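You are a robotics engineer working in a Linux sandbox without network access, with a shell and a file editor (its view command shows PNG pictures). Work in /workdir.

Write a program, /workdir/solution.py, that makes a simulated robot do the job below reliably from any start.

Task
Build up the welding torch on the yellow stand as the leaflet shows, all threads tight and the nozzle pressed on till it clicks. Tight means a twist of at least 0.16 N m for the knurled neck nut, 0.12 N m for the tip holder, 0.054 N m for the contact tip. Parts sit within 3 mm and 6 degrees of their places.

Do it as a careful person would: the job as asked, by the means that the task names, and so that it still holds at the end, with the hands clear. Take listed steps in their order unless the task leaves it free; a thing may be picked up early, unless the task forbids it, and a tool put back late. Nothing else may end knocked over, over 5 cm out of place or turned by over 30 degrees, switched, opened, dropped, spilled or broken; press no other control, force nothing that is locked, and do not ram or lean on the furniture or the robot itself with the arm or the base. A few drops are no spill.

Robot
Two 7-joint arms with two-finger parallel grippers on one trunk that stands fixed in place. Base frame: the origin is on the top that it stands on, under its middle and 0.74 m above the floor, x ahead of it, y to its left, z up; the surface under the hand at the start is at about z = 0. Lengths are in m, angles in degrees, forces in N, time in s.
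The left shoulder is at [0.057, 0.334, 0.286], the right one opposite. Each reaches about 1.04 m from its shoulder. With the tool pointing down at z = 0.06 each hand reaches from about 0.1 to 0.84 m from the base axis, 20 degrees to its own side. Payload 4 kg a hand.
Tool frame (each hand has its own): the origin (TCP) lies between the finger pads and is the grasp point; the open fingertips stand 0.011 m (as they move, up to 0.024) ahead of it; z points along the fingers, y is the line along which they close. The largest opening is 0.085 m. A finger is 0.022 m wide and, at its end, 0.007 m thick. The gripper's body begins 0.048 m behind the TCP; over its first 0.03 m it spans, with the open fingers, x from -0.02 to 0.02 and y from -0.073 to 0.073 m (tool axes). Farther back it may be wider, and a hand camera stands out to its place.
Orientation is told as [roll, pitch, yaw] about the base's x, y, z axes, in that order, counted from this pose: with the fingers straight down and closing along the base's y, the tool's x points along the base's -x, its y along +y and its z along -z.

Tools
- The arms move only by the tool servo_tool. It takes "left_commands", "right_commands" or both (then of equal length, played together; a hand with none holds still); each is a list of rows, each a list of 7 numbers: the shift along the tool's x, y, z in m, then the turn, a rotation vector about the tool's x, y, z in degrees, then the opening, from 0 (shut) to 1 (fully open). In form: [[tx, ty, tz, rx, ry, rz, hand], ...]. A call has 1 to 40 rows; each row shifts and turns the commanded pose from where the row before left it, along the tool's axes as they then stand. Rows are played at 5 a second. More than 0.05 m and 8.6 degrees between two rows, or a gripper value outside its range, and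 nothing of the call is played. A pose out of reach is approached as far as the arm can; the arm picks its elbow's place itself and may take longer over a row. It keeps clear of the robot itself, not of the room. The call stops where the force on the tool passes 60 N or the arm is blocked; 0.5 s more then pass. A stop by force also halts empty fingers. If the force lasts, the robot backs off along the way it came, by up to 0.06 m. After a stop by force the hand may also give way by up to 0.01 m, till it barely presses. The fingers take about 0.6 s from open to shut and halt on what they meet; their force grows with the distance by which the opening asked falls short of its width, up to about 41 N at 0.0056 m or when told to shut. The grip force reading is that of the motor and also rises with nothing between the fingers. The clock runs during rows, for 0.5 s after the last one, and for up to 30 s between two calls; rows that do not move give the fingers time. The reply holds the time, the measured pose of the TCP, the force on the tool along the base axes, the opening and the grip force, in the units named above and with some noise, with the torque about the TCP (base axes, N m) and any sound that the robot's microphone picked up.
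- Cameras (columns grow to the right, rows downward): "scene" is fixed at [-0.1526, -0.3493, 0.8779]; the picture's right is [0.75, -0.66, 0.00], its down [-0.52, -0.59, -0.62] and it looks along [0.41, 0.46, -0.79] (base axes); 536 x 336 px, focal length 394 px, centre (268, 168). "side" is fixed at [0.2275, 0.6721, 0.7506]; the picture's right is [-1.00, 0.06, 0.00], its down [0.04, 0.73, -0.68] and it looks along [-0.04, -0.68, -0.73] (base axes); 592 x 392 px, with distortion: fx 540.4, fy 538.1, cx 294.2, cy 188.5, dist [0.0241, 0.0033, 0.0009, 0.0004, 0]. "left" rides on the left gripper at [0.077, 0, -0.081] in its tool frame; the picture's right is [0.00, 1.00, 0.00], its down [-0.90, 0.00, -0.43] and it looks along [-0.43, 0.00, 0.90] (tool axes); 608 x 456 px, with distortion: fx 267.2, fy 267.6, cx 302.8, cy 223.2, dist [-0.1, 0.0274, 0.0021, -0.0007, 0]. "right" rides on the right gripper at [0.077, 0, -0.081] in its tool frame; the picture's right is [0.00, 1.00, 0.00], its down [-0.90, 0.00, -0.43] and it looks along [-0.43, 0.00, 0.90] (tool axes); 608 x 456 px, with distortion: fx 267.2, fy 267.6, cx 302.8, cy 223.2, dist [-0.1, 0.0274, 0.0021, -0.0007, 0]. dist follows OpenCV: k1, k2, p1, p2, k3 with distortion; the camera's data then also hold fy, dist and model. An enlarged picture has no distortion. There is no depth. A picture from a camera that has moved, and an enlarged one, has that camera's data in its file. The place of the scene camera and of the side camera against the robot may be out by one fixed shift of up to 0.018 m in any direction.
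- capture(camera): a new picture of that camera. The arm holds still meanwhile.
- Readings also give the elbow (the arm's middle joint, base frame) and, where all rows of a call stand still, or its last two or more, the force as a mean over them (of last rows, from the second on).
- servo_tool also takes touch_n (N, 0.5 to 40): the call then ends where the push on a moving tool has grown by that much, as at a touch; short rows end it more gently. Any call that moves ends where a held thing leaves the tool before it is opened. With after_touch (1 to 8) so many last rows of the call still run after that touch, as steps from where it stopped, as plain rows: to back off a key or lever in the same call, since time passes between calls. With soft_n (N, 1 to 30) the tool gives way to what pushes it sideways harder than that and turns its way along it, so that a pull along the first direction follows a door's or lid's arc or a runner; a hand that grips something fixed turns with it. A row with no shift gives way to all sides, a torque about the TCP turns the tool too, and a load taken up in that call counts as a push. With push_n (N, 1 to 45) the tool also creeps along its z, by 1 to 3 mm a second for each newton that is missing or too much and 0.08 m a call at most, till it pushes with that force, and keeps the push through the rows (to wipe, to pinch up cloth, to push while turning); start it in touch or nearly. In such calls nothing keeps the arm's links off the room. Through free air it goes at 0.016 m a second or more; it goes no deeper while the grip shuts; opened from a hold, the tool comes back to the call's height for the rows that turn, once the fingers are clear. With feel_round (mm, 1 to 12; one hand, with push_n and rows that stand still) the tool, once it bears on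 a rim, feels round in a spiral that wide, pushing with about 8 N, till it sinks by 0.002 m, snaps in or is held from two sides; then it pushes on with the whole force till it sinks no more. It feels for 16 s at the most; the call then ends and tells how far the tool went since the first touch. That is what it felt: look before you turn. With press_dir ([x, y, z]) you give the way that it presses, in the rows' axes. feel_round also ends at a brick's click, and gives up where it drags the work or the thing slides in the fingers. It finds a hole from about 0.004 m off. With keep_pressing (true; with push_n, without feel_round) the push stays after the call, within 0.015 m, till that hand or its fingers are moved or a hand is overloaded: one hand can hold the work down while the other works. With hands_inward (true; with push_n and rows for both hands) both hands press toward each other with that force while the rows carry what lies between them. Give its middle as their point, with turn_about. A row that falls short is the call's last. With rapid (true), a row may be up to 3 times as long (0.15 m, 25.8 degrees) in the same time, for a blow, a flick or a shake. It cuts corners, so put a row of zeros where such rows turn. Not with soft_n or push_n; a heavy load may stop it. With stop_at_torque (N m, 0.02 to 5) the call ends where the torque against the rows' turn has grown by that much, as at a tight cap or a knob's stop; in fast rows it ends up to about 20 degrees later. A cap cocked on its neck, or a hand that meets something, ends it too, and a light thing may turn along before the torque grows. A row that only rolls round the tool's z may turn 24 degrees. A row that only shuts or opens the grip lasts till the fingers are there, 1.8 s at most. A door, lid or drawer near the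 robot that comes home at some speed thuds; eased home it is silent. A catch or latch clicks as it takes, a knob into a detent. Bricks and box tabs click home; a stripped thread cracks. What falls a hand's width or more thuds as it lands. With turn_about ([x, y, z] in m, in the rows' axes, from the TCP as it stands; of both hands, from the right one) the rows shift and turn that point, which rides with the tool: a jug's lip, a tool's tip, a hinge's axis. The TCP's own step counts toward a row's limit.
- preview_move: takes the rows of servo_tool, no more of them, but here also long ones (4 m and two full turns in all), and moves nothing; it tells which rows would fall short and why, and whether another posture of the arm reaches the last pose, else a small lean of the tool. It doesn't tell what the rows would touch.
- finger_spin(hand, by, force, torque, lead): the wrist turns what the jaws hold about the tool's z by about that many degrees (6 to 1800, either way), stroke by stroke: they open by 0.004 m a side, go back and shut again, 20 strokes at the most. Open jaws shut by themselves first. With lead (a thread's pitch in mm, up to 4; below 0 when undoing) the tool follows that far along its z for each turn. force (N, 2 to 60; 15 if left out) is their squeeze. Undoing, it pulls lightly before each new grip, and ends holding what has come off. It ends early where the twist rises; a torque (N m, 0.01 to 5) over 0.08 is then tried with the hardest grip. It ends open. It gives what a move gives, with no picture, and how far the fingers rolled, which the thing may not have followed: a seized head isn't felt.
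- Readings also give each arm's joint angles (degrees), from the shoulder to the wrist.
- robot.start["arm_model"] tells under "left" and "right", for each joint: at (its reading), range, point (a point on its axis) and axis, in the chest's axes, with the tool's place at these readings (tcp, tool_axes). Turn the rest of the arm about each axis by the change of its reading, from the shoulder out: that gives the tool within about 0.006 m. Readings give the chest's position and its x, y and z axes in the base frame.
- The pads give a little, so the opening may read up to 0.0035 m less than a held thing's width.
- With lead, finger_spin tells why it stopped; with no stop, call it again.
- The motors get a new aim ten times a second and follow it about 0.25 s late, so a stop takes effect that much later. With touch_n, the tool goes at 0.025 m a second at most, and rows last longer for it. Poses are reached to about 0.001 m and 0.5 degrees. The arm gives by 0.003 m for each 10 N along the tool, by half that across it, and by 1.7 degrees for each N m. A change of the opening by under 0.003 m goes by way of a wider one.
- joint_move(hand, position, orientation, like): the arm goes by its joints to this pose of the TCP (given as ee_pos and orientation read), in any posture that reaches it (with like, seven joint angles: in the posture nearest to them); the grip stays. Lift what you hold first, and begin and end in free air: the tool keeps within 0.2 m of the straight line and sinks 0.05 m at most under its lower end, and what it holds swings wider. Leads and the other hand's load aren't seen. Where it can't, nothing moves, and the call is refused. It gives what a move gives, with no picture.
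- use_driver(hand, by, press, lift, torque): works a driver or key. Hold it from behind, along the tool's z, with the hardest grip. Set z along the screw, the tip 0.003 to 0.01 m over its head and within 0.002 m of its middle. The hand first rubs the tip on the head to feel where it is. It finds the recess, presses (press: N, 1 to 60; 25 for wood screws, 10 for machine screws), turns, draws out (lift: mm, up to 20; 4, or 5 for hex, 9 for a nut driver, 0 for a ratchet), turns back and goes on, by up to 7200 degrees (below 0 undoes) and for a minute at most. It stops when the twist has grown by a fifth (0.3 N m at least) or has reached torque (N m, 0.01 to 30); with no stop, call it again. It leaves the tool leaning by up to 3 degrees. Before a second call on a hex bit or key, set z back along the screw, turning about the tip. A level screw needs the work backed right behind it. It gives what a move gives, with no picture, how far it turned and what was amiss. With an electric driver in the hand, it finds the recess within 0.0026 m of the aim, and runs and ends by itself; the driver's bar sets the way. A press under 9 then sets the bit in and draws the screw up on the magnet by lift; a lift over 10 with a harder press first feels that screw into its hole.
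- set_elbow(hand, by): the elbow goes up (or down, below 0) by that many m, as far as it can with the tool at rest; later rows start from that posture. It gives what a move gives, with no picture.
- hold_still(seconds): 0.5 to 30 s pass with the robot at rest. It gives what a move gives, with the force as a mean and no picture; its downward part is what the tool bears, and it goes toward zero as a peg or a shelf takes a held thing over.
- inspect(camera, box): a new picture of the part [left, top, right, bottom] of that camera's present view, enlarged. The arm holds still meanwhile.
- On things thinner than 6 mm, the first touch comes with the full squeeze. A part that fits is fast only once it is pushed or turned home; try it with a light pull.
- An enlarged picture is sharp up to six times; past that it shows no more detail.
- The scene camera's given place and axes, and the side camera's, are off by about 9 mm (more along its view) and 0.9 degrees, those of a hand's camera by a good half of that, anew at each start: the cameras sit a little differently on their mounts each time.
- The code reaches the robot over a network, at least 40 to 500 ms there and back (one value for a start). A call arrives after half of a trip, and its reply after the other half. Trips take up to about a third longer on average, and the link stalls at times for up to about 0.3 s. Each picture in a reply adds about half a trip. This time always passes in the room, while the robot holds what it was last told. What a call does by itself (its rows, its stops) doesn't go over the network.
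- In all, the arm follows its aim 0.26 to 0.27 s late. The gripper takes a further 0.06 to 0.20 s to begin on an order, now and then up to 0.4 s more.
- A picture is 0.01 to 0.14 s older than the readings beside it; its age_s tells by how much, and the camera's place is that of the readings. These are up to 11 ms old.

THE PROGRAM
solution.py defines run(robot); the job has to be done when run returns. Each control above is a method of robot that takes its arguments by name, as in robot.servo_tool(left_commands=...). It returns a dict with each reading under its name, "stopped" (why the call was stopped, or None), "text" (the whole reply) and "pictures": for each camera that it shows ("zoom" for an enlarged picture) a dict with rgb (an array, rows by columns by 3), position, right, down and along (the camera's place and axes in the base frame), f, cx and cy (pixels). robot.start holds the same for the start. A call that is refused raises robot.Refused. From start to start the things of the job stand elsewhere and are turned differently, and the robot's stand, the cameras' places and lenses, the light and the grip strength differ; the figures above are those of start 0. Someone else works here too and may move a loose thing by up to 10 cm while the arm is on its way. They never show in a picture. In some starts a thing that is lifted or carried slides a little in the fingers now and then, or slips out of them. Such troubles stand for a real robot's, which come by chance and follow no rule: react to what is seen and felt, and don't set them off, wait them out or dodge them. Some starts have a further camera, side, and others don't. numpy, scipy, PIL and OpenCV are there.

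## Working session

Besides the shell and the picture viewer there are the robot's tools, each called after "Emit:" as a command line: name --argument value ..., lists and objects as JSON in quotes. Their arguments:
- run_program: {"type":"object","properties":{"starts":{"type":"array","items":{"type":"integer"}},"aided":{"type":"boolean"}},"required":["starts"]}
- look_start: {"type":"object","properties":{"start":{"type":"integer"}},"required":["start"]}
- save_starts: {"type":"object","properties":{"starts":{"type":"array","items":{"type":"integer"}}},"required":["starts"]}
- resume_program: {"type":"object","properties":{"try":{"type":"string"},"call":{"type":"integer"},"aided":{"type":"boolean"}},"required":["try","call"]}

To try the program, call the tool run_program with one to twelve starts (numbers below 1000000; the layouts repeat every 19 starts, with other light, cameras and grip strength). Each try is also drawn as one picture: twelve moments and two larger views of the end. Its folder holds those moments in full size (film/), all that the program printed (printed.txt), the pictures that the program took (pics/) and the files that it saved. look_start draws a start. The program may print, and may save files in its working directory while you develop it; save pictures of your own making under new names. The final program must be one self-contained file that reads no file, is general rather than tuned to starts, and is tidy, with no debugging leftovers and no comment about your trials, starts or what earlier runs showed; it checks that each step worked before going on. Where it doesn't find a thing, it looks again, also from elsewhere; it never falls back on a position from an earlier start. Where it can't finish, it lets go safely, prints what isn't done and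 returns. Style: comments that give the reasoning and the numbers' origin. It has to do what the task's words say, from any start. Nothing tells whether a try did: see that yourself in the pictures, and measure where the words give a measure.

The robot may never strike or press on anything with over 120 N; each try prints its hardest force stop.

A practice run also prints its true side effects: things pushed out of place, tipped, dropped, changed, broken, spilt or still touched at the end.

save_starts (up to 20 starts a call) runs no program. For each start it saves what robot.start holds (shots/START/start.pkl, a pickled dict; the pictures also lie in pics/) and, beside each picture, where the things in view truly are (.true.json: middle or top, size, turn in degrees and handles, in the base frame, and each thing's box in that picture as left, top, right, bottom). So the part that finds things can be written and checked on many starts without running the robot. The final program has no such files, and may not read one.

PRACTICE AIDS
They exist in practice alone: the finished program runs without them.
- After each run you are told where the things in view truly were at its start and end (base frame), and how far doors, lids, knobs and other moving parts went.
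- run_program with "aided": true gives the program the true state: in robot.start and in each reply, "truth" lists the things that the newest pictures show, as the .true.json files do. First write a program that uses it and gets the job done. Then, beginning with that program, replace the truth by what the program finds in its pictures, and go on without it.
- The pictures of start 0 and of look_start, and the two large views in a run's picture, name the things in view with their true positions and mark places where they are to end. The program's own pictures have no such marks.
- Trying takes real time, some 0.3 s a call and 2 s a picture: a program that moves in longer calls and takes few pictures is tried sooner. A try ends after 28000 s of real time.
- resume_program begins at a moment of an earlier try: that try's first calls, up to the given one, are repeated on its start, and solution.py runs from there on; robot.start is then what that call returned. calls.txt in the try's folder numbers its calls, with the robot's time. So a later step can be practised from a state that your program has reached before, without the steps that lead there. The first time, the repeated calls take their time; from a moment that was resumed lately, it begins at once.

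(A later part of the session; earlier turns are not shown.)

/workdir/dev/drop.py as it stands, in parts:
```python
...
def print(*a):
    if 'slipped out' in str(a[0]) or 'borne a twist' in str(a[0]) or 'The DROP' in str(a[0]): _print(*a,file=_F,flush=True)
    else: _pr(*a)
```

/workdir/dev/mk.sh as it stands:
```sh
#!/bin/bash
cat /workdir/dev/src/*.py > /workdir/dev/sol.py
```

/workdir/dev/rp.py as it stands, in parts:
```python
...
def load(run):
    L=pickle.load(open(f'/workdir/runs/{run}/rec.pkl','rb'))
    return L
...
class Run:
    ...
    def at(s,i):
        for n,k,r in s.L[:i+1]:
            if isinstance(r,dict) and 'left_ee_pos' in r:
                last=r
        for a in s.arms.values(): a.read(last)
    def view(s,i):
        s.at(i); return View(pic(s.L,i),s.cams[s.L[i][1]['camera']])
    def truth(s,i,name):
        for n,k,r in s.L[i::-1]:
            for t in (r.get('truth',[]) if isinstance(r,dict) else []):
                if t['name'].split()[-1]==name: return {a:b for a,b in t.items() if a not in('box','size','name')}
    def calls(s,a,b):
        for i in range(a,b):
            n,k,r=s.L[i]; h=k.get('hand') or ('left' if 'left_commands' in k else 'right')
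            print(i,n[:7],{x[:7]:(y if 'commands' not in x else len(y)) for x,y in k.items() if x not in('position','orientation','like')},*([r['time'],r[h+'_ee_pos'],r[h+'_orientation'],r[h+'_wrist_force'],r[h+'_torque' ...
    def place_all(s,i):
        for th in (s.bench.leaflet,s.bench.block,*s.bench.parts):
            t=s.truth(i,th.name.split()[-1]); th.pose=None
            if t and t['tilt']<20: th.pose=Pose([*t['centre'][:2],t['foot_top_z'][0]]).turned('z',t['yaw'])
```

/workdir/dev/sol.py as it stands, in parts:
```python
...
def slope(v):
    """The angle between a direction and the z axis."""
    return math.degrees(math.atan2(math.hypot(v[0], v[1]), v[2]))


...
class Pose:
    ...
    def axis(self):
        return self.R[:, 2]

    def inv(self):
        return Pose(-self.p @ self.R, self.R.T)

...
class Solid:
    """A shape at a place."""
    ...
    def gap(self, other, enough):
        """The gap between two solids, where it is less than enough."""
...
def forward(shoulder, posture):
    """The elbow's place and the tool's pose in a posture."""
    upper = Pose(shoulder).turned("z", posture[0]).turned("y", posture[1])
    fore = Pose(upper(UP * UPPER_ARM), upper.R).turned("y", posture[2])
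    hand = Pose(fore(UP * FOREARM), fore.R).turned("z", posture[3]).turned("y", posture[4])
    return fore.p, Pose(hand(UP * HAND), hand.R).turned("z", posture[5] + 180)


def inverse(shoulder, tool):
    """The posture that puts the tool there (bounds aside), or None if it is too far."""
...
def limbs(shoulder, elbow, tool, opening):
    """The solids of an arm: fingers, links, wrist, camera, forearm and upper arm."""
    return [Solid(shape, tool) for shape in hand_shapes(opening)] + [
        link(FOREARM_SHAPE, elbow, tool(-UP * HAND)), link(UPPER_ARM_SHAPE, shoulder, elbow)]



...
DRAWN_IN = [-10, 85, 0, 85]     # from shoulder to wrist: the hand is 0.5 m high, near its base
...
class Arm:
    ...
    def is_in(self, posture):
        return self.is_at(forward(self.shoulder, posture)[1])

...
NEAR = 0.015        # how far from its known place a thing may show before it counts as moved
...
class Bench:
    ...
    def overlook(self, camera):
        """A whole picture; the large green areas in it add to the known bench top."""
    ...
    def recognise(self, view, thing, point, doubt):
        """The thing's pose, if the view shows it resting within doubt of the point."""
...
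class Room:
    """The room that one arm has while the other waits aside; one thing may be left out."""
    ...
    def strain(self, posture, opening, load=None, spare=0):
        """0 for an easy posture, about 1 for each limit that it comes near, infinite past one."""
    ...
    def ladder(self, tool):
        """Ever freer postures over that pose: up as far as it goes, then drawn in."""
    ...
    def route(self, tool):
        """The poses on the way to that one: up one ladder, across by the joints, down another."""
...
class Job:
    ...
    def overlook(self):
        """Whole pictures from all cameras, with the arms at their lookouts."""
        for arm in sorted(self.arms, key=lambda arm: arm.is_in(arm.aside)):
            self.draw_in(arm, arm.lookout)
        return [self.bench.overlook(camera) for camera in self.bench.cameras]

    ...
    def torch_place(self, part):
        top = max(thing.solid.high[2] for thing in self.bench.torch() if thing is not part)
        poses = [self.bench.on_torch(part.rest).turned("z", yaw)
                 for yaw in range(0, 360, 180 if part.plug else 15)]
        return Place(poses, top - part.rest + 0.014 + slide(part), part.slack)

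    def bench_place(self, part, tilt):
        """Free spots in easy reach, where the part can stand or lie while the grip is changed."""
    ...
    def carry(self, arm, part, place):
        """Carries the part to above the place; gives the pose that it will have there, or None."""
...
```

```bash
cd /workdir/dev; sed -n 331,640p src/80_job.py
```

```text
    # ------------------------------------------------------------ taking and putting

    def mount(self, part):
        """Brings the part to the torch and makes it fast; after a mishap it begins again."""
        self.shunned, lost_at, mishap, in_vain = [], self.bench.stand.pose.p, False, 0
        for _ in range(ATTEMPTS):
            try:
                if mishap:
                    self.take_stock(part)
                    mishap = False
                if not (part.pose or self.search(part, lost_at)):
                    break
                # What twice would not go fast is not sitting right, and is set on anew.
                if not self.is_on(part) or in_vain == 2:
                    in_vain = 0
                    self.move(part, self.torch_place(part))
                if self.is_on(part):
                    in_vain += 1
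                    if part.pitch or part.snaps:
                        self.fasten(part)
                    return
            except (Trouble, self.robot.Refused) as trouble:
                print(f"The {part.name}: {trouble}.")
                self.tried, self.shunned, mishap = [], self.shunned + self.tried, True
                lost_at = min((arm.tool.p for arm in self.arms), key=lambda p: p[2])
        else:
            raise Trouble(f"the {part.name} will not go on")
        raise Trouble(f"the {part.name} is nowhere to be seen")

    def take_stock(self, part):
        """Sees what a mishap has left on the torch, and puts back a loose part that came off."""
        self.let_go()
        self.find_on_torch(part)
        for under, over in itertools.pairwise(self.bench.parts):
            if over is part and not under.pitch and part not in self.bench.torch():
                self.find_on_torch(under)
                if not self.is_on(under):
                    self.mount(under)

    def torch_place(self, part):
        top = max(thing.solid.high[2] for thing in self.bench.torch() if thing is not part)
        poses = [self.bench.on_torch(part.rest).turned("z", yaw)
                 for yaw in range(0, 360, 180 if part.plug else 15)]
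        return Place(poses, top - part.rest + 0.014 + slide(part), part.slack)

    def bench_place(self, part, tilt):
        """Free spots in easy reach, where the part can stand or lie while the grip is changed."""
        solids = self.bench.solids(but=part)

        def freedom(point):
            room = min(self.bench.inland(point), *(solid.distance(point + UP * 0.005) for solid in solids))
            return min(room, 0.12) - 0.1 * norm(point - (0.45, 0, 0))

        spots = sorted(lattice(0.35, 0.07) + (0.45, 0, 0), key=freedom)[-3:]
        rests = [rest.turned("z", roll) for rest in tipped(part.shape, tilt)[::3] for roll in (0, 180)]
        return Place([rest.moved(spot) for spot in spots for rest in rests], clearance(part), 0.01)

    def is_on(self, part):
        return (part in self.bench.torch() and slope(part.pose.axis) < 8
                and part.seat - 0.004 < part.pose.p[2] < part.rest + 0.004)

    def move(self, part, *torch):
        """Takes the part to the torch or else to a free spot, from where another grip may do."""
        places = [*torch, self.bench_place(part, 0), self.bench_place(part, part.tilts[0])]
        arm, tool, opening, place = self.approach(part, places)
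        self.take(arm, part, tool, opening)
        if place in torch:
            self.set_on(arm, part, place)
        else:
            self.set_down(arm, part, [place])

    def approach(self, part, places):
        """Brings a hand over the part, for a grip that suits the first possible of the places."""
        sure = part in self.bench.torch()
        for _ in range(5):
            if choice := plan_pick(self.rooms(), part, places, self.shunned):
                arm, tool, opening, place = choice
                self.tried, grip = [(arm, tool.R)], part.pose.inv() @ tool
                self.travel(arm, tool.moved(UP * clearance(part)))
                # A last look from there, since somebody may have moved it meanwhile.
                if part not in self.bench.torch() and self.look_round(arm.camera, part):
                    if tool := self.same_grip(arm, part, grip, opening):
                        return arm, tool, opening, place
                    continue
                if sure:
                    return choice
            elif sure and not (self.clear_round(part) or self.shift_block(part) or self.roll_out(part)):
                raise Trouble("no hand can get at it")
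            sure = self.look_again(part)
        raise Trouble("it does not stay where it was seen")

    def clear_round(self, part):
        """Puts one of the waiting parts farther off, if it is near enough to hinder the hand."""
        gaps = {other: other.solid.distance(part.middle) for other in self.undone if other.pose}
        for other in sorted(gaps, key=gaps.get):
            if (other is not part and gaps[other] < 0.08
                    and plan_pick(self.rooms(), other, [self.bench_place(other, 0)], [])):
                self.move(other)
                return True
        return False

    def shift_block(self, part):
        """Moves the block 3 cm away from a part that is against it; once only, as 5 cm is the limit."""
        block = self.bench.block
        if self.block_shifted or not block.pose or block.solid.gap(part.solid, 0.03) > 0.02:
            return False
        way, opening = unit((block.middle - part.middle) * (1, 1, 0)) * 0.03, 2 * block.shape.high[1] + GAPE
        if not (choice := plan_shift(self.rooms(but=block), block, way)):
            return False
        arm, tool = choice
        self.travel(arm, tool.moved(UP * clearance(block)))
        arm.go([tool], WARY, opening, touch_n=4)
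        arm.set_fingers(0)
        self.block_shifted, block.pose = True, block.pose.moved(way)
        arm.follow([tool.moved(UP * 2 * MM), tool.moved(way + UP * 2 * MM), tool.moved(way)], FEELING)
        arm.set_fingers(opening)
        arm.rise(clearance(block))
        return True

    def roll_out(self, part):
        """Rolls a part that lies against something away from it, under the shut fingertips.

        It goes half as far as they do, so it stays under their 22 mm for a stroke of 18 mm.
        """
        choice = 45 < slope(part.pose.axis) < 135 and plan_roll(self.rooms(but=part), part, 0.018)
        if not choice:
            return False
        arm, start, end = choice
        self.travel(arm, start.moved(UP * clearance(part)))
        arm.go([start.moved(UP * 5 * MM)], WARY, opening=0, touch_n=4)
        arm.follow([start.moved(-UP * 6 * MM)], FEELING, touch_n=2.5)
        pressed = arm.tool.moved(-UP * 1.5 * MM)
        arm.follow([pressed, pressed.moved(end.p - start.p)], FEELING)
        arm.rise(clearance(part))
        arm.set_fingers(WIDEST)
        return True

    def same_grip(self, arm, part, grip, opening):
        """The tool's pose for that grip, if the hand is still over it and has a free way down."""
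        alike = [roll for roll in range(360) if not part.plug or abs(wrap(roll, 180)) < 12]
        tool = max((part.pose.turned("z", roll) @ grip for roll in alike),
                   key=lambda each: np.sum(each.R * arm.tool.R))
        if arm.is_at(tool.moved(UP * clearance(part)), 0.02, 30):
            return cheapest([Room(arm, self.bench).visit(tool, opening, clearance(part))])[1]
        return None

    def take(self, arm, part, tool, opening):
        self.handled = part
        arm.go([tool.moved(UP * clearance(part)), tool.moved(UP * 3 * MM)], WARY, opening, touch_n=4)
        arm.go([tool], FEELING, touch_n=4)
        arm.set_fingers(0)
        if not arm.holds(part.band):
            raise Trouble(f"the fingers closed to {arm.width / MM:.0f} mm, which is not its width")
        # Closing has laid it along the pads, midway between them.
        held = arm.tool.inv() @ part.pose
        R = rotation(np.cross(held.axis, unit(held.axis * (1, 0, 1)))) @ held.R
        arm.load = Solid(part.shape, Pose(held(part.waist) * (1, 0, 1) - R @ part.waist, R))
        lift = self.torch_place(part).lift if part in self.bench.torch() else clearance(part)
        part.pose, part.wound = None, 0
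        arm.rise(lift)
        if not arm.holds(part.band):   # it has slid to a thinner stretch, and hangs that much lower
            self.bench.measure_held(arm, part)

    def carry(self, arm, part, place):
        """Carries the part to above the place; gives the pose that it will have there, or None."""
        def trial(tool):
            yield from room.visit(tool, part.band.width + GAPE, place.lift)
            yield 3 * max(0, 0.5 - self.bench.second_sight(arm, tool.moved(UP * place.lift)))
            return tool

        room, grip = Room(arm, self.bench), arm.load.pose.inv()
        roll = 0 if part.plug else 90 - heading(grip.R[:, 1])
        for short in (0, place.slack):
            tools = [(pose.turned("z", roll) @ grip).moved(UP * short) for pose in place.poses]
            if tool := cheapest(map(trial, tools))[1]:
                self.travel(arm, tool.moved(UP * place.lift))
                return (tool @ arm.load.pose).moved(-UP * short)
        return None

    def aim(self, arm, part, place, knocked=False):
        """Carries the part there and measures it in the fingers, in which it may have slid."""
        goal = self.carry(arm, part, place)
        for _ in range(3):
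            if goal:
                measured_at = arm.tool
                self.bench.measure_held(arm, part, knocked)
                goal = self.carry(arm, part, place)
                if arm.is_at(measured_at):
                    break
        return goal

    def release(self, arm, part, lift):
        part.pose, arm.load = arm.tool @ arm.load.pose, None
        arm.set_fingers(part.band.width + GAPE)
        arm.rise(lift)

    def set_down(self, arm, part, places):
        for place in places:
            if goal := self.aim(arm, part, place):
                tool = goal @ arm.load.pose.inv()
                if not arm.follow([tool.moved(UP * place.slack)], WARY, touch_n=4):
                    arm.follow([tool.moved(-UP * 3 * MM)], FEELING, touch_n=2.5)
                self.release(arm, part, place.lift)
                return
        raise Trouble(f"there is no place to set the {part.name} down")

    def set_on(self, arm, part, torch):
        for count, knocked in ((7, False), (17, True)):
            goal = self.aim(arm, part, torch, knocked)
            if not goal:
                raise Trouble("it has slid too far in the fingers")
            start = arm.tool
            if feel_down(arm, part, goal, pecks(part, count)):
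                if part.snaps:   # over the first ridge, which takes about 8 N and then holds it straight
                    arm.push(11)
                self.release(arm, part, torch.lift)
                self.find_on_torch(part)
                if not self.is_on(part):
                    raise Trouble("it did not stay in its place")
                return
            # Back to the axis before going up, so as to drag nothing along.
            arm.follow([start.moved(UP * (arm.tool.p[2] + 2 * MM - start.p[2])), start], WARY)
        raise Trouble("it catches on its way down")

    def let_go(self):
        """Gets the hands empty and clear, wherever a mishap has left them."""
        part = self.handled
        for arm in self.arms:
            if not arm.load and arm.opening == 0:
                arm.set_fingers(max(arm.width, part.band.width) + GAPE)
            if height := Room(arm, self.bench).headroom():
                arm.rise(height)
            if arm.load:
                tilts = (0, *part.tilts, slope((arm.tool @ arm.load.pose).axis))
                self.set_down(arm, part, [self.bench_place(part, tilt) for tilt in tilts])

    # ------------------------------------------------------------ making fast

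    def fasten(self, part):
        """Screws or presses the part home, and checks in pictures that it is still there."""
        part.pose = Pose(self.bench.stand.pose.p, part.pose.R).upright(min(part.pose.p[2], part.rest))
        if part.pitch:
            self.screw(part)
        else:
            self.press(part)
        self.find_on_torch(part)
        if not self.is_on(part):
            raise Trouble("it is not in its place")
        if part.pitch and part.wound < part.thread / 2 and part.pose.p[2] > part.seat + 2.5 * MM:
            raise Trouble("it has come tight above its seat")

    def screw(self, part):
        """Turns the part clockwise, stroke by stroke, till the wrist feels the twist asked for."""
        part.pose = part.pose.upright(part.level())
        lift = self.torch_place(part).lift + part.shape.high[2]
        if not (choice := plan_strokes(self.rooms(), part, lift)):
            raise Trouble("no hand has room to turn it")
        hand = Screwing(part, *choice)
        self.travel(hand.arm, hand.first.moved(UP * lift))
        hand.arm.go([hand.first.moved(UP * 3 * MM)], WARY, hand.band.width + GAPE, touch_n=4)
        while not (twist := hand.stroke()):
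            if part.wound > part.thread + 1500:
                part.wound = part.thread
                raise Trouble("it turns without coming tight")
        print(f"The {part.name} has borne a twist of {twist:.2f} N m.")
        hand.go_back(0)
        hand.arm.rise(lift)

    def press(self, part):
        """Presses on the part's rim with the fingertips; it clicks home at about 15 N."""
        opening, lift = 0.01, 0.03
        top = part.pose.moved(UP * (part.shape.high[2] + fingertips(opening) + 0.006))

        def trial(room, yaw):
            tool = yield from room.visit(top.turned("z", yaw) @ Pose(R=FINGERS_DOWN), opening, lift)
            return room.arm, tool

        choice = cheapest(trial(room, yaw) for room in self.rooms() for yaw in range(0, 360, 15))[1]
        if not choice:
            raise Trouble("no hand has room to press it")
        arm, tool = choice
        self.travel(arm, tool.moved(UP * lift))
        arm.go([tool], WARY, opening=opening, touch_n=4)
        arm.follow([tool.moved(-UP * 0.05)], FEELING, touch_n=28)
        # It may have clicked already as it was set on; then its height tells.
        home = "snap" in arm.heard or part.pose.p[2] + 0.006 + arm.tool.p[2] - tool.p[2] < part.seat + 1.5 * MM
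        arm.rise(lift + 0.02)
        arm.set_fingers(WIDEST)
        if not home:
            raise Trouble("it did not click")


def run(robot):
    job = Job(robot)
    try:
        job.build()
        print("The torch is built up.")
    except (Trouble, robot.Refused) as trouble:
        print(f"Giving up: {trouble}. Not done:", ", ".join(part.name for part in job.undone))
    if job.bench.stand.pose:   # till that is found, the arms stay drawn in
        try:
            if job.undone:
                job.let_go()
            job.park()
        except (Trouble, robot.Refused) as trouble:
            print(f"The hands are not clear: {trouble}.")
```

```bash
cd /workdir/dev; cat rp.py v33.py; tail -22 ../runs/032_start113/calls.txt | cut -c1-220; cat /tmp/f6a.txt | tail -40 | cut -c1-200
```

```text
"""Helpers to read a recorded run."""
from u import *
def load(run):
    L=pickle.load(open(f'/workdir/runs/{run}/rec.pkl','rb'))
    return L
def dec(r):
    r=dict(r); r['pictures']={c:{**p,'rgb':cv2.imdecode(p['rgb'],1)} for c,p in r.get('pictures',{}).items()}; return r
def pic(L,i):
    return list(dec(L[i][2])['pictures'].values())[0]
import re,sol
from sol import *
class Run:
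    def __init__(s,name):
        s.L=load(name); s.start=dec(s.L[0][2]); s.txt=''.join(open(f).read() for f in glob.glob(f'/workdir/runs/{name}/[lp]*.txt'))
        s.arms={n:Arm(s,n) for n in('left','right')}; s.bench=Bench(s,list(s.arms.values())); s.cams={c.name:c for c in s.bench.cameras}
        num=lambda t:np.array([float(x) for x in t.split()])
        m=re.search(r'CAL \[(.*?)\] (\S+)',s.txt)
        if m: s.bench.stand.pose=Pose(num(m[1])).turned('z',float(m[2]))
        for n,a,b in re.findall(r'\n    (left|right|scene|side) \[(.*?)\] \[(.*?)\]',s.txt):
            s.cams[n].mount=Pose(num(a)*MM,rotation(np.radians(num(b)))); s.cams[n].calibrated=True
        s.parts={p.name.split()[-1]:p for p in s.bench.parts}
    def at(s,i):
        for n,k,r in s.L[:i+1]:
            if isinstance(r,dict) and 'left_ee_pos' in r:
                last=r
        for a in s.arms.values(): a.read(last)
    def view(s,i):
        s.at(i); return View(pic(s.L,i),s.cams[s.L[i][1]['camera']])
    def truth(s,i,name):
        for n,k,r in s.L[i::-1]:
            for t in (r.get('truth',[]) if isinstance(r,dict) else []):
                if t['name'].split()[-1]==name: return {a:b for a,b in t.items() if a not in('box','size','name')}
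    def calls(s,a,b):
        for i in range(a,b):
            n,k,r=s.L[i]; h=k.get('hand') or ('left' if 'left_commands' in k else 'right')
            print(i,n[:7],{x[:7]:(y if 'commands' not in x else len(y)) for x,y in k.items() if x not in('position','orientation','like')},*([r['time'],r[h+'_ee_pos'],r[h+'_orientation'],r[h+'_wrist_force'],r[h+'_torque'],r[h+'_width'],r['stopped'] and r['stopped'][:30],r.get('heard','')] if isinstance(r,dict) and 'left_ee_pos' in r else []))
    def place_all(s,i):
        for th in (s.bench.leaflet,s.bench.block,*s.bench.parts):
            t=s.truth(i,th.name.split()[-1]); th.pose=None
            if t and t['tilt']<20: th.pose=Pose([*t['centre'][:2],t['foot_top_z'][0]]).turned('z',t['yaw'])
from rp import *
R=Run('030_start41'); R.calls(133,141); i=140; R.at(i); R.place_all(i); B=R.bench; part=R.parts['nut']; t=R.truth(i,'nut'); print(t)
for j in range(3,45):
    if R.L[j][0]=='capture':
        v=R.view(j); v.camera.capture=lambda v=v:v; B.overlook(v.camera)
for a in R.arms.values(): a.aside=np.r_[-60*a.side,DRAWN_IN,0]
for i in (138,140):
    R.at(i); arm=R.arms['left']; arm.opening=0; part.pose=None
    room=Room(arm,B); q=inverse(arm.shoulder,arm.tool); print(q,[np.round(r) for r in room.ladder(arm.tool)], [room.strain(q,0,None,s) for s in (0,.007,.02)])
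    el,tool=forward(arm.shoulder,q); print(el,arm.elbow)
    print([[(k,round(s.gap(o,0.04)*1e3)) for k,o in enumerate(room.obstacles) if s.gap(o,0.04)<0.04] for s in limbs(arm.shoulder,el,tool,0.037)])
    print([np.round(inverse(arm.shoulder,arm.tool.moved(UP*h))) for h in (0.04,0.08,0.12)])
    arm.load=Solid(part.shape,Pose((0,0,0.02))); print('headroom',room.headroom(),len(room.route(forward(arm.shoulder,arm.lookout)[1])))
80 165.4 s inspect
81 165.8 s inspect
82 193.5 s servo_tool
83 193.7 s inspect
84 194.1 s inspect
85 222.0 s servo_tool
86 229.1 s servo_tool
87 231.5 s servo_tool
88 235.2 s servo_tool
89 237.7 s servo_tool
90 239.7 s servo_tool
91 243.6 s servo_tool
92 243.8 s inspect
93 244.2 s inspect
94 261.3 s servo_tool
95 261.5 s inspect
96 262.0 s inspect
97 262.6 s inspect
98 271.1 s servo_tool
99 272.6 s servo_tool
100 273.9 s servo_tool
101 276.4 s servo_tool
8 L 8 torch neck FAIL 92 rel stand [ 0.266 -0.139  0.01 ] gaps [(5, 4)] [neck NONE 12s] [neck NONE 12s] [neck NONE 12s] [neck NONE 12s] [neck NONE 12s] The torch neck: it does not stay where it was se
done 8 6/7 206s
done 10 7/7 82s
done 11 7/7 73s
12 L 12 torch neck FAIL 92 rel stand [ 0.18  -0.056  0.01 ] gaps [(5, 36)] [neck NONE 66s] [neck NONE 47s] [holder l 0 z39 0s] [holder l 0 z39 0s] [neck NONE 41s] [tip l -10 z34 1s] [tip l -10 z34 1s]
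done 12 6/7 732s
done 13 7/7 45s
done 14 7/7 17s
done 15 7/7 33s
done 16 7/7 22s
done 17 7/7 37s
done 18 7/7 19s
done 19 7/7 48s
done 20 7/7 49s
done 21 7/7 81s
done 22 7/7 20s
done 23 7/7 39s
done 24 7/7 42s
done 25 7/7 35s
done 26 7/7 33s
done 27 7/7 32s
done 29 7/7 47s
done 30 7/7 51s
done 31 7/7 24s
```

```bash
cd /workdir/dev; cat src/60_bench.py
```

```text
# ---------------------------------------------------------------- finding things

BORNE_OUT = 0.55    # the merit above which a fit is believed
EXPECTED = 0.42     # the same where the part is expected; an empty place scores under 0.25
NEAR = 0.015        # how far from its known place a thing may show before it counts as moved


def slide(part):
    """How far a part can slide in the fingers and still be held."""
    return float(np.clip(0.65 * part.shape.high[2], 0.014, 0.043))


def best_fit(views, thing, guesses, play, axes=np.eye(3), *, key):
    """The best of the fits that these guesses lead to."""
    found = max((fit(views, thing, pose, play, axes) for pose in guesses), key=key)
    if not thing.plug:
        return found
    # The neck keeps its roll unless the plug shows another; from near its axis the collar hides it.
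    if thing.pose:
        found.pose = found.pose.turned("z", heading(thing.pose.R[:, 0] @ found.pose.R))
    pose, view = found.pose, max(views, key=lambda view: slope(found.pose.inv()(view.pose.p)))
    if slope(pose.inv()(view.pose.p)) < 28:
        return found

    def rolled(spin):
        # The plug is fitted by itself, or a small error of place would pass for a large turn.
        plug = fit([view], thing.plug, pose @ spin, (2, 2, 2, 0, 0, 20), pose.R)
        whole = fit(views, thing, Pose(pose.p, plug.pose.R), (*play[:3], 0, 0, 0), axes)
        return plug.form + 2 * whole.form + 0.04 * abs(plug.pose.R[:, 0] @ pose.R[:, 0]), whole

    return max(map(rolled, thing.plug.rests), key=lambda each: each[0])[1]


def locate(views, part, expected, guesses, *play):
    """The best fit from these guesses, with a slight leaning toward the expected pose.

    In the hand's shade colours are not to be trusted, so the form alone counts.
    """
    return best_fit(views, part, guesses, *play, key=lambda found: found.form - 3 * norm(found.pose.p - expected.p))


def variants(neck, pose):
    """The neck at each roll and swung a little; at a wrong roll, a fit clings to one face of its plug."""
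    middle = Pose(pose(neck.shape.middle))
    return [middle.turned("z", swing) @ middle.inv() @ pose @ spin
            for swing in (-5, -2.5, 0, 2.5, 5) for spin in standing(180, 30)]


def heights(part, pose, low, high):
    """The pose at heights from low to high above its own, close enough for a fit to bridge."""
    step = 2 * part.grain
    return [pose.moved(UP * step * k) for k in range(round(low / step), round(high / step) + 1)]


def parallax(point, eye, other):
    """The sine of the angle between two lines of sight to the point."""
    return norm(np.cross(unit(eye - point), unit(other - point)))


class Bench:
    """What is known of the bench and the things on it, and the looking that keeps it true."""

    def __init__(self, robot, arms):
        self.arms = arms
        self.fixed = [Camera(robot, name) for name in ("scene", "side") if name in robot.start["pictures"]]
        self.cameras = [arm.camera for arm in arms] + self.fixed
        self.stand, self.leaflet, self.block = make_stand(), make_leaflet(), make_block()
        self.parts = make_parts()
        self.outline = np.zeros((0, 2), np.float32)   # of the bench top, as far as it was seen

    def solids(self, but=None):
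        """Everything but the arms."""
        things = [self.stand, self.leaflet, self.block, *self.parts]
        return TRUNK + [thing.solid for thing in things if thing.pose and thing is not but]

    def wall(self):
        """The wall rises from the edge of the bench that the stand's side pipe points to."""
        edge = ((self.outline - self.stand.pose.p[:2]) @ self.stand.pose.R[:2, 1]).max()
        return Solid(WALL_SHAPE, self.stand.pose @ Pose((0, edge, 0)))

    def inland(self, point):
        """How far inside the bench's edges the point lies."""
        return cv2.pointPolygonTest(self.outline, point[:2].tolist(), True)

    def ground(self, points):
        """The points let down on the bench, or on the plate or the block under them."""
        points = points * (1, 1, 0)
        for thing in (self.stand, self.block):
            if thing.pose:
                points[thing.solid.distance(points + UP * MM) < 0, 2] = thing.shape.bodies[0][:, 2].max()
        return points

    def on_torch(self, height):
        return self.stand.pose.moved(UP * height)

    def torch(self):
        """The stand and the parts that are on it."""
        return [self.stand] + [part for part in self.parts if part.pose
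                               and norm((part.pose.p - self.stand.pose.p)[:2]) < 0.012]

    def screens(self, camera, thing):
        """What may hide the thing from the camera."""
        arms = [solid for arm in self.arms for solid in arm.solids]
        eye = camera.told().p
        return self.solids(but=thing) + [solid for solid in arms if solid.distance(eye) > 0.01]

    def overlook(self, camera):
        """A whole picture; the large green areas in it add to the known bench top."""
        view = camera.capture()
        green = view.coloured(GREEN) & ~view.outline(self.screens(camera, None))
        green = cv2.morphologyEx(np.uint8(green), cv2.MORPH_OPEN, np.ones((7, 7)))
        for contour in cv2.findContours(green, cv2.RETR_EXTERNAL, cv2.CHAIN_APPROX_SIMPLE)[0]:
            if cv2.contourArea(contour) > 0.03 * green.size:
                corners = np.vstack([self.outline, view.on_level(contour, 0)[:, :2]])
                self.outline = cv2.convexHull(np.float32(corners))[:, 0]
        return view

    def look(self, camera, thing, point, doubt):
        """An enlarged picture of the thing, whose middle is within doubt of the point; or None."""
        box = camera.window(point, thing.shape.radius + doubt)
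        if box is None:
            return None
        view = camera.zoom(box)
        view.screens = [solid for solid in self.screens(camera, thing) if view.outline([solid]).any()]
        return view

    def recognise(self, view, thing, point, doubt):
        """The thing's pose, if the view shows it resting within doubt of the point."""
        def merit(found):
            return found.merit if self.has_room(thing, found.pose) else 0

        if view is None:
            return None
        offsets, groups = point * (1, 1, 0) + lattice(doubt, thing.grain), [thing.rests]
        if isinstance(thing, Part):
            offsets, groups = self.ground(offsets), groups + thing.falls
        guesses = [pose for poses in groups for pose in sweep([view], thing, poses, offsets)[:3]]
        # A part that has no room to lie as it seems to may lean on what is in its way.
        for pose in [pose for pose in guesses if 45 < slope(pose.axis) < 135 and not self.has_room(thing, pose)]:
            if leaning := self.propped(thing, pose, view.pose.p):
                guesses += sweep([view], thing, leaning, lattice(NEAR, thing.grain))[:3]
        if thing.plug:
            guesses = [sweep([view], thing, variants(thing, pose), lattice(5 * MM, MM))[0] for pose in guesses]
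        found = best_fit([view], thing, guesses, ON_THE_GROUND if view.camera.calibrated else SEEMINGLY, key=merit)
        # A neck that stands at a slot stands in it, which one view can hardly tell by itself.
        for slot in self.slots(point, doubt) if thing.plug else []:
            sunk = fit([view], thing, sweep([view], thing, [slot], lattice(NEAR, thing.grain))[0])
            if sunk.merit > max(BORNE_OUT, merit(found) - 0.15):
                return Pose(sunk.pose.p, slot.R)
        return found.pose if merit(found) > BORNE_OUT else None

    def has_room(self, thing, pose, gap=-4 * MM):
        """Whether a part at that pose keeps this gap to stand, block and leaflet."""
        return not isinstance(thing, Part) or all(
            other.solid.gap(Solid(thing.shape, pose), 0.01) > gap
            for other in (self.stand, self.block, self.leaflet) if other.pose)

    def propped(self, part, pose, eye):
        """Poses that look like this one from the eye, with one end down and the other propped up."""
        ray, found = pose(part.shape.middle) - eye, []
        for yaw, tilt in itertools.product((-10, -5, 0, 5, 10), range(36, 145, 2)):
            rest = Pose().turned("z", heading(pose.axis) + yaw) @ tipped(part.shape, tilt, 1)[0]
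            rest = rest.moved((eye + ray * (rest(part.shape.middle) - eye)[2] / ray[2]) * (1, 1, 0))
            corners = rest(part.shape.corners)
            rest = rest.moved(UP * self.ground(corners[corners[:, 2] < MM])[:, 2].max())
            if self.has_room(part, rest, -3 * MM) and not self.has_room(part, rest.moved(UP * 3 * MM), 2.9 * MM):
                found.append(rest)
        return found

    def slots(self, point, doubt):
        """Where the neck can be in the block: either end may have the slot, 14 mm deep."""
        poses = [self.block.pose @ Pose((x, 0, 0.01)) for x in (-0.03, 0.03) if self.block.pose]
        return [pose for pose in poses if norm((pose.p - point)[:2]) < doubt + NEAR]

    def spot(self, camera, thing, point, doubt):
        """Looks for the thing near the point, and notes its pose if it is there."""
        pose = self.recognise(self.look(camera, thing, point, doubt), thing, point, doubt)
        thing.pose = pose or thing.pose
        return pose is not None

    def find(self, thing, views):
        """Looks for the thing where these whole pictures show its colour, or anything strange."""
        thing.pose, leads = None, []
        for view in views:
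            view.screens = self.screens(view.camera, thing)
            known = cv2.dilate(np.uint8(view.outline(view.screens)), np.ones((5, 5))) > 0
            for mask, cost in ((view.coloured(thing.colour), 0), (~view.coloured(GREEN), 3)):
                leads += [(cost + misfit, view.camera, point, thing.shape.radius + 0.008)
                          for misfit, point in view.patches(mask & ~known, (thing.plug or thing).shape)
                          if cost + misfit < 5.5 and self.inland(point) > -0.02]
            if thing.plug and self.block.pose and view.shows(self.block.pose([UP * 0.03])).all():
                leads.append((0, view.camera, self.block.pose(UP * 0.065), 0.02))
        # Near cameras come first, and none looks twice at the same place.
        leads.sort(key=lambda lead: lead[0] + 3 * norm(lead[1].told().p - lead[2]))
        tried = []
        for _, camera, point, doubt in leads:
            if len(tried) < 10 and not any(camera is c and norm(point - p) < doubt / 2 for c, p in tried):
                tried.append((camera, point))
                if self.spot(camera, thing, point, doubt):
                    return True
        return False

    def find_on_top(self, thing, views):
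        """Looks for a part on the stand and the block, where find masks it out with them."""
        return isinstance(thing, Part) and any(
            view.camera in self.watchers(base, base.pose) and self.spot(view.camera, thing, base.pose(UP * 0.02), 0.08)
            for base in (self.stand, self.block) if base.pose for view in views)

    def refind(self, thing, views):
        """Like find, but what is not found is still kept clear of where it was."""
        before, found = thing.pose, self.find(thing, views)
        thing.pose = thing.pose or before
        return found

    def watchers(self, thing, pose):
        """The cameras that would see the thing at that pose, and how well."""
        merits = {camera: camera.outlook(Solid(thing.shape, pose), self.screens(camera, thing))
                  for camera in self.cameras}
        return {camera: merit for camera, merit in merits.items() if merit > 0}

    def second_sight(self, arm, tool):
        """How much another camera would add to the hand's own view of its load, with the tool there."""
        screens = [Solid(shape, tool) for shape in hand_shapes(arm.width)] + self.solids()
        load = Solid(arm.load.shape, tool @ arm.load.pose)
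        return max((camera.outlook(load, screens) * parallax(load.pose.p, tool(SIGHT.p), camera.told().p)
                    for camera in self.cameras if camera is not arm.camera), default=0)

    def close_ups(self, part, pose, doubt):
        """Enlarged pictures of a part off the ground: the best, and the one that adds most to it."""
        merits, views = self.watchers(part, pose), []
        while merits and len(views) < 2:
            best = max(merits, key=merits.get)
            views.append(self.look(best, part, pose(part.shape.middle), doubt))
            merits = {camera: merit * parallax(pose.p, best.told().p, camera.told().p)
                      for camera, merit in merits.items() if camera is not best}
        return views

    def measure_held(self, arm, part, knocked=False):
        """Notes how the part sits between the pads now."""
        pose = arm.tool @ arm.load.pose
        if not (views := self.close_ups(part, pose, slide(part))):
            return
        # Its weight can only draw it straight down, which even one camera tells.
        pads = Pose(pose(part.shape.middle)).turned("z", heading(arm.tool.R[:, 1]) - 90)
        guesses = heights(part, pose, -slide(part), 0.006)
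        found = locate(views, part, pose, guesses, (0.3, 0.3, 5, 0.1, 0, 0), pads.R)
        if parallax(pads.p, views[0].pose.p, views[-1].pose.p) > 0.4:
            # A knock may also shift or pivot it; without one, that has to show clearly.
            poses = [pads.turned("y", pivot) @ pads.inv() @ pose for pivot in range(-30, 31, 3)]
            guesses = sweep(views, part, poses, lattice(slide(part), part.grain, pads.R[:, 0], UP))[:6]
            free = locate(views, part, pose, guesses + [found.pose], (3, 0.3, 3, 0.1, 8, 0), pads.R)
            if free.form > found.form + (0.02 if knocked else 0.09):
                found = free
        if found.form > EXPECTED:
            arm.load = Solid(part.shape, arm.tool.inv() @ found.pose)

    def measure_on_torch(self, part, pose):
        """Looks for the part at that pose on the torch, or caught somewhat higher, or cocked."""
        if not (views := self.close_ups(part, pose, 0.03)):
            return None
        found = locate(views, part, pose, heights(part, pose, -0.008, 0.03), (1, 1, 5, 1, 1, 5))
        if found.form < BORNE_OUT:
            cocked = [pose.turned("z", way).turned("y", tilt).turned("z", -way)
                      for tilt in (6, 12) for way in range(0, 360, 30)]
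            guesses = sweep(views, part, cocked, np.outer(np.arange(-0.004, 0.03, part.grain), UP))
            found = locate(views, part, pose, guesses[:4] + [found.pose], (1, 1, 5, 1, 1, 5))
        return found.pose if found.form > EXPECTED else None
```

```bash
cd /workdir/dev; export OMP_NUM_THREADS=1 OPENBLAS_NUM_THREADS=1; cat > v34.py <<'E'
from rp import *
R=Run('032_start113'); R.calls(94,102); i=101; R.at(i); R.place_all(i); B=R.bench; part=R.parts['neck']; t=R.truth(i,'neck'); print(t)
for j in range(3,45):
    if R.L[j][0]=='capture':
        v=R.view(j); v.camera.capture=lambda v=v:v; B.overlook(v.camera)
for a in R.arms.values(): a.aside=np.r_[-60*a.side,DRAWN_IN,0]
v=R.view(97); v.screens=[]; part.pose=None
p=B.recognise(v,part,np.array([0.7575,-0.0803,0.0097]),NEAR); print(p.p,p.axis)
R.at(100); arm=R.arms['right']; arm.opening=0; arm.load=Solid(part.shape,arm.tool.inv()@p)
R.at(101)
print('left',R.arms['left'].tool.p, R.arms['left'].is_in(R.arms['left'].aside))
room=Room(arm,B); q=inverse(arm.shoulder,arm.tool); print(q.round(),[np.round(r) for r in room.ladder(arm.tool)], [room.strain(q,0,arm.load,s) for s in (0,.007,.02)])
el,tool=forward(arm.shoulder,q); print(el,arm.elbow,tool.p,tool.axis)
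print([[(k,round(s.gap(o,0.04)*1e3)) for k,o in enumerate(room.obstacles) if s.gap(o,0.04)<0.04] for s in limbs(arm.shoulder,el,tool,0.017)])
J=Job.__new__(Job); J.arms=list(R.arms.values()); J.bench=B; J.undone=list(B.parts)
def trav(arm,tool):
    print('travel to',tool.p.round(3),tool.axis.round(2),inverse(arm.shoulder,tool).round())
    lad=room.ladder(tool); print([np.round(r) for r in lad],[room.strain(lad[0],0,arm.load,s) for s in (0,.007,.02)])
    el,tl=forward(arm.shoulder,lad[0])
    print([[(k,round(s.gap(o,0.04)*1e3)) for k,o in enumerate(room.obstacles) if s.gap(o,0.04)<0.04] for s in limbs(arm.shoulder,el,tl,0.0)+[Solid(part.shape,tl@arm.load.pose)]])
    try: print(len(room.route(tool)))
    except Trouble as e: print(e)
J.travel=trav
print(J.carry(arm,part,J.torch_place(part)))
for tilt in (0,92,slope((arm.tool@arm.load.pose).axis)):
    pl=J.bench_place(part,tilt); print(tilt,[p.p.round(2) for p in pl.poses[::24]],J.carry(arm,part,pl))
E
./mk.sh; python3 v34.py
```

```text
94 servo_t {'right_c': 7} 261.3 [0.7501, -0.0834, 0.1641] [-5.0, 8.1, -165.5] [-0.5, 0.7, 0.1] [0.01, -0.01, -0.02] 0.0848 None 
95 inspect {'camera': 'right', 'box': [242, 0, 608, 275]}
96 inspect {'camera': 'right', 'box': [169, 222, 273, 300]}
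97 inspect {'camera': 'right', 'box': [190, 105, 440, 293]}
98 servo_t {'right_c': 30, 'touch_n': 4} 271.1 [0.7526, -0.0821, 0.0318] [-5.0, 8.1, -166.0] [-0.1, 0.0, -0.5] [-0.03, -0.04, 0.0] 0.0225 None 
99 servo_t {'right_c': 4, 'touch_n': 4} 272.6 [0.7519, -0.0835, 0.0292] [-5.4, 7.8, -166.0] [0.5, -0.6, 0.5] [0.03, 0.03, 0.0] 0.0225 None 
100 servo_t {'right_c': 2} 273.9 [0.752, -0.0834, 0.0292] [-5.4, 7.8, -166.0] [0.6, -0.5, 0.0] [0.0, -0.03, -0.02] 0.0168 None 
101 servo_t {'right_c': 9} 276.4 [0.7525, -0.0843, 0.1645] [-5.4, 7.7, -166.0] [0.7, 0.5, -0.7] [-0.01, 0.0, 0.0] 0.0168 None 
{'centre': [0.758, -0.081, 0.145], 'yaw': -74.0, 'tilt': 92, 'foot_top_z': [0.128, 0.162]}
[ 0.7044 -0.0946  0.0116] [ 0.9648  0.2607 -0.0349]
left [0.393  0.2832 0.4909] False
[17. 64. 27.  5. 82.  3.] [array([17., 64., 27.,  5., 82.,  3.]), array([17., 45., 41.,  4., 82.,  3.]), array([17., 27., 56.,  2., 83.,  3.]), array([17.,  8., 70.,  1., 84.,  3.]), array([ 17., -10.,  85.,   0.,  85.,   3.])] [np.float64(0.3548253383812842), np.float64(0.3548253383812842), np.float64(0.3548253383812842)]
[ 0.4197 -0.2169  0.4726] [ 0.4252 -0.2237  0.4731] [ 0.7525 -0.0843  0.1645] [ 0.1067  0.1236 -0.9866]
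[[], [], [], [], [], [(2, -46)]]
travel to [ 0.529 -0.094  0.202] [ 0.58 -0.8   0.17] [ 59.  72.  77. -75. 110. 150.]
[array([ 59.,  72.,  77., -75., 110., 150.]), array([ 59.,  67.,  79., -76., 111., 147.])] [np.float64(1.3020604571089354), np.float64(1.8387861076547118), inf]
[[], [], [(4, 17)], [], [(4, 39)], [(2, -56)], []]
there is no free way for the right arm
<sol.Pose object at 0x7f90ec361370>
0 [array([0.24, 0.  , 0.  ]), array([0.24, 0.  , 0.  ]), array([0.31, 0.14, 0.  ]), array([0.31, 0.14, 0.  ]), array([0.31, 0.07, 0.  ]), array([0.31, 0.07, 0.  ])] None
92 [array([0.19, 0.  , 0.01]), array([ 0.29, -0.  ,  0.01]), array([0.26, 0.14, 0.01]), array([0.36, 0.14, 0.01]), array([0.26, 0.07, 0.01]), array([0.36, 0.07, 0.01])] None
92.09998093424372 [array([0.19, 0.  , 0.01]), array([ 0.29, -0.  ,  0.01]), array([0.26, 0.14, 0.01]), array([0.36, 0.14, 0.01]), array([0.26, 0.07, 0.01]), array([0.36, 0.07, 0.01])] None
```

```bash
cd /workdir; ls runs/032_start113 runs/032_start113/film
```

```text
runs/032_start113:
calls.txt
film
film.png
log.txt
pics
printed.txt
rec.pkl
solution.py

runs/032_start113/film:
00_0s.png
01_19s.png
02_34s.png
03_51s.png
04_71s.png
05_87s.png
06_110s.png
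07_128s.png
08_154s.png
09_194s.png
10_261s.png
11_277s.png
```

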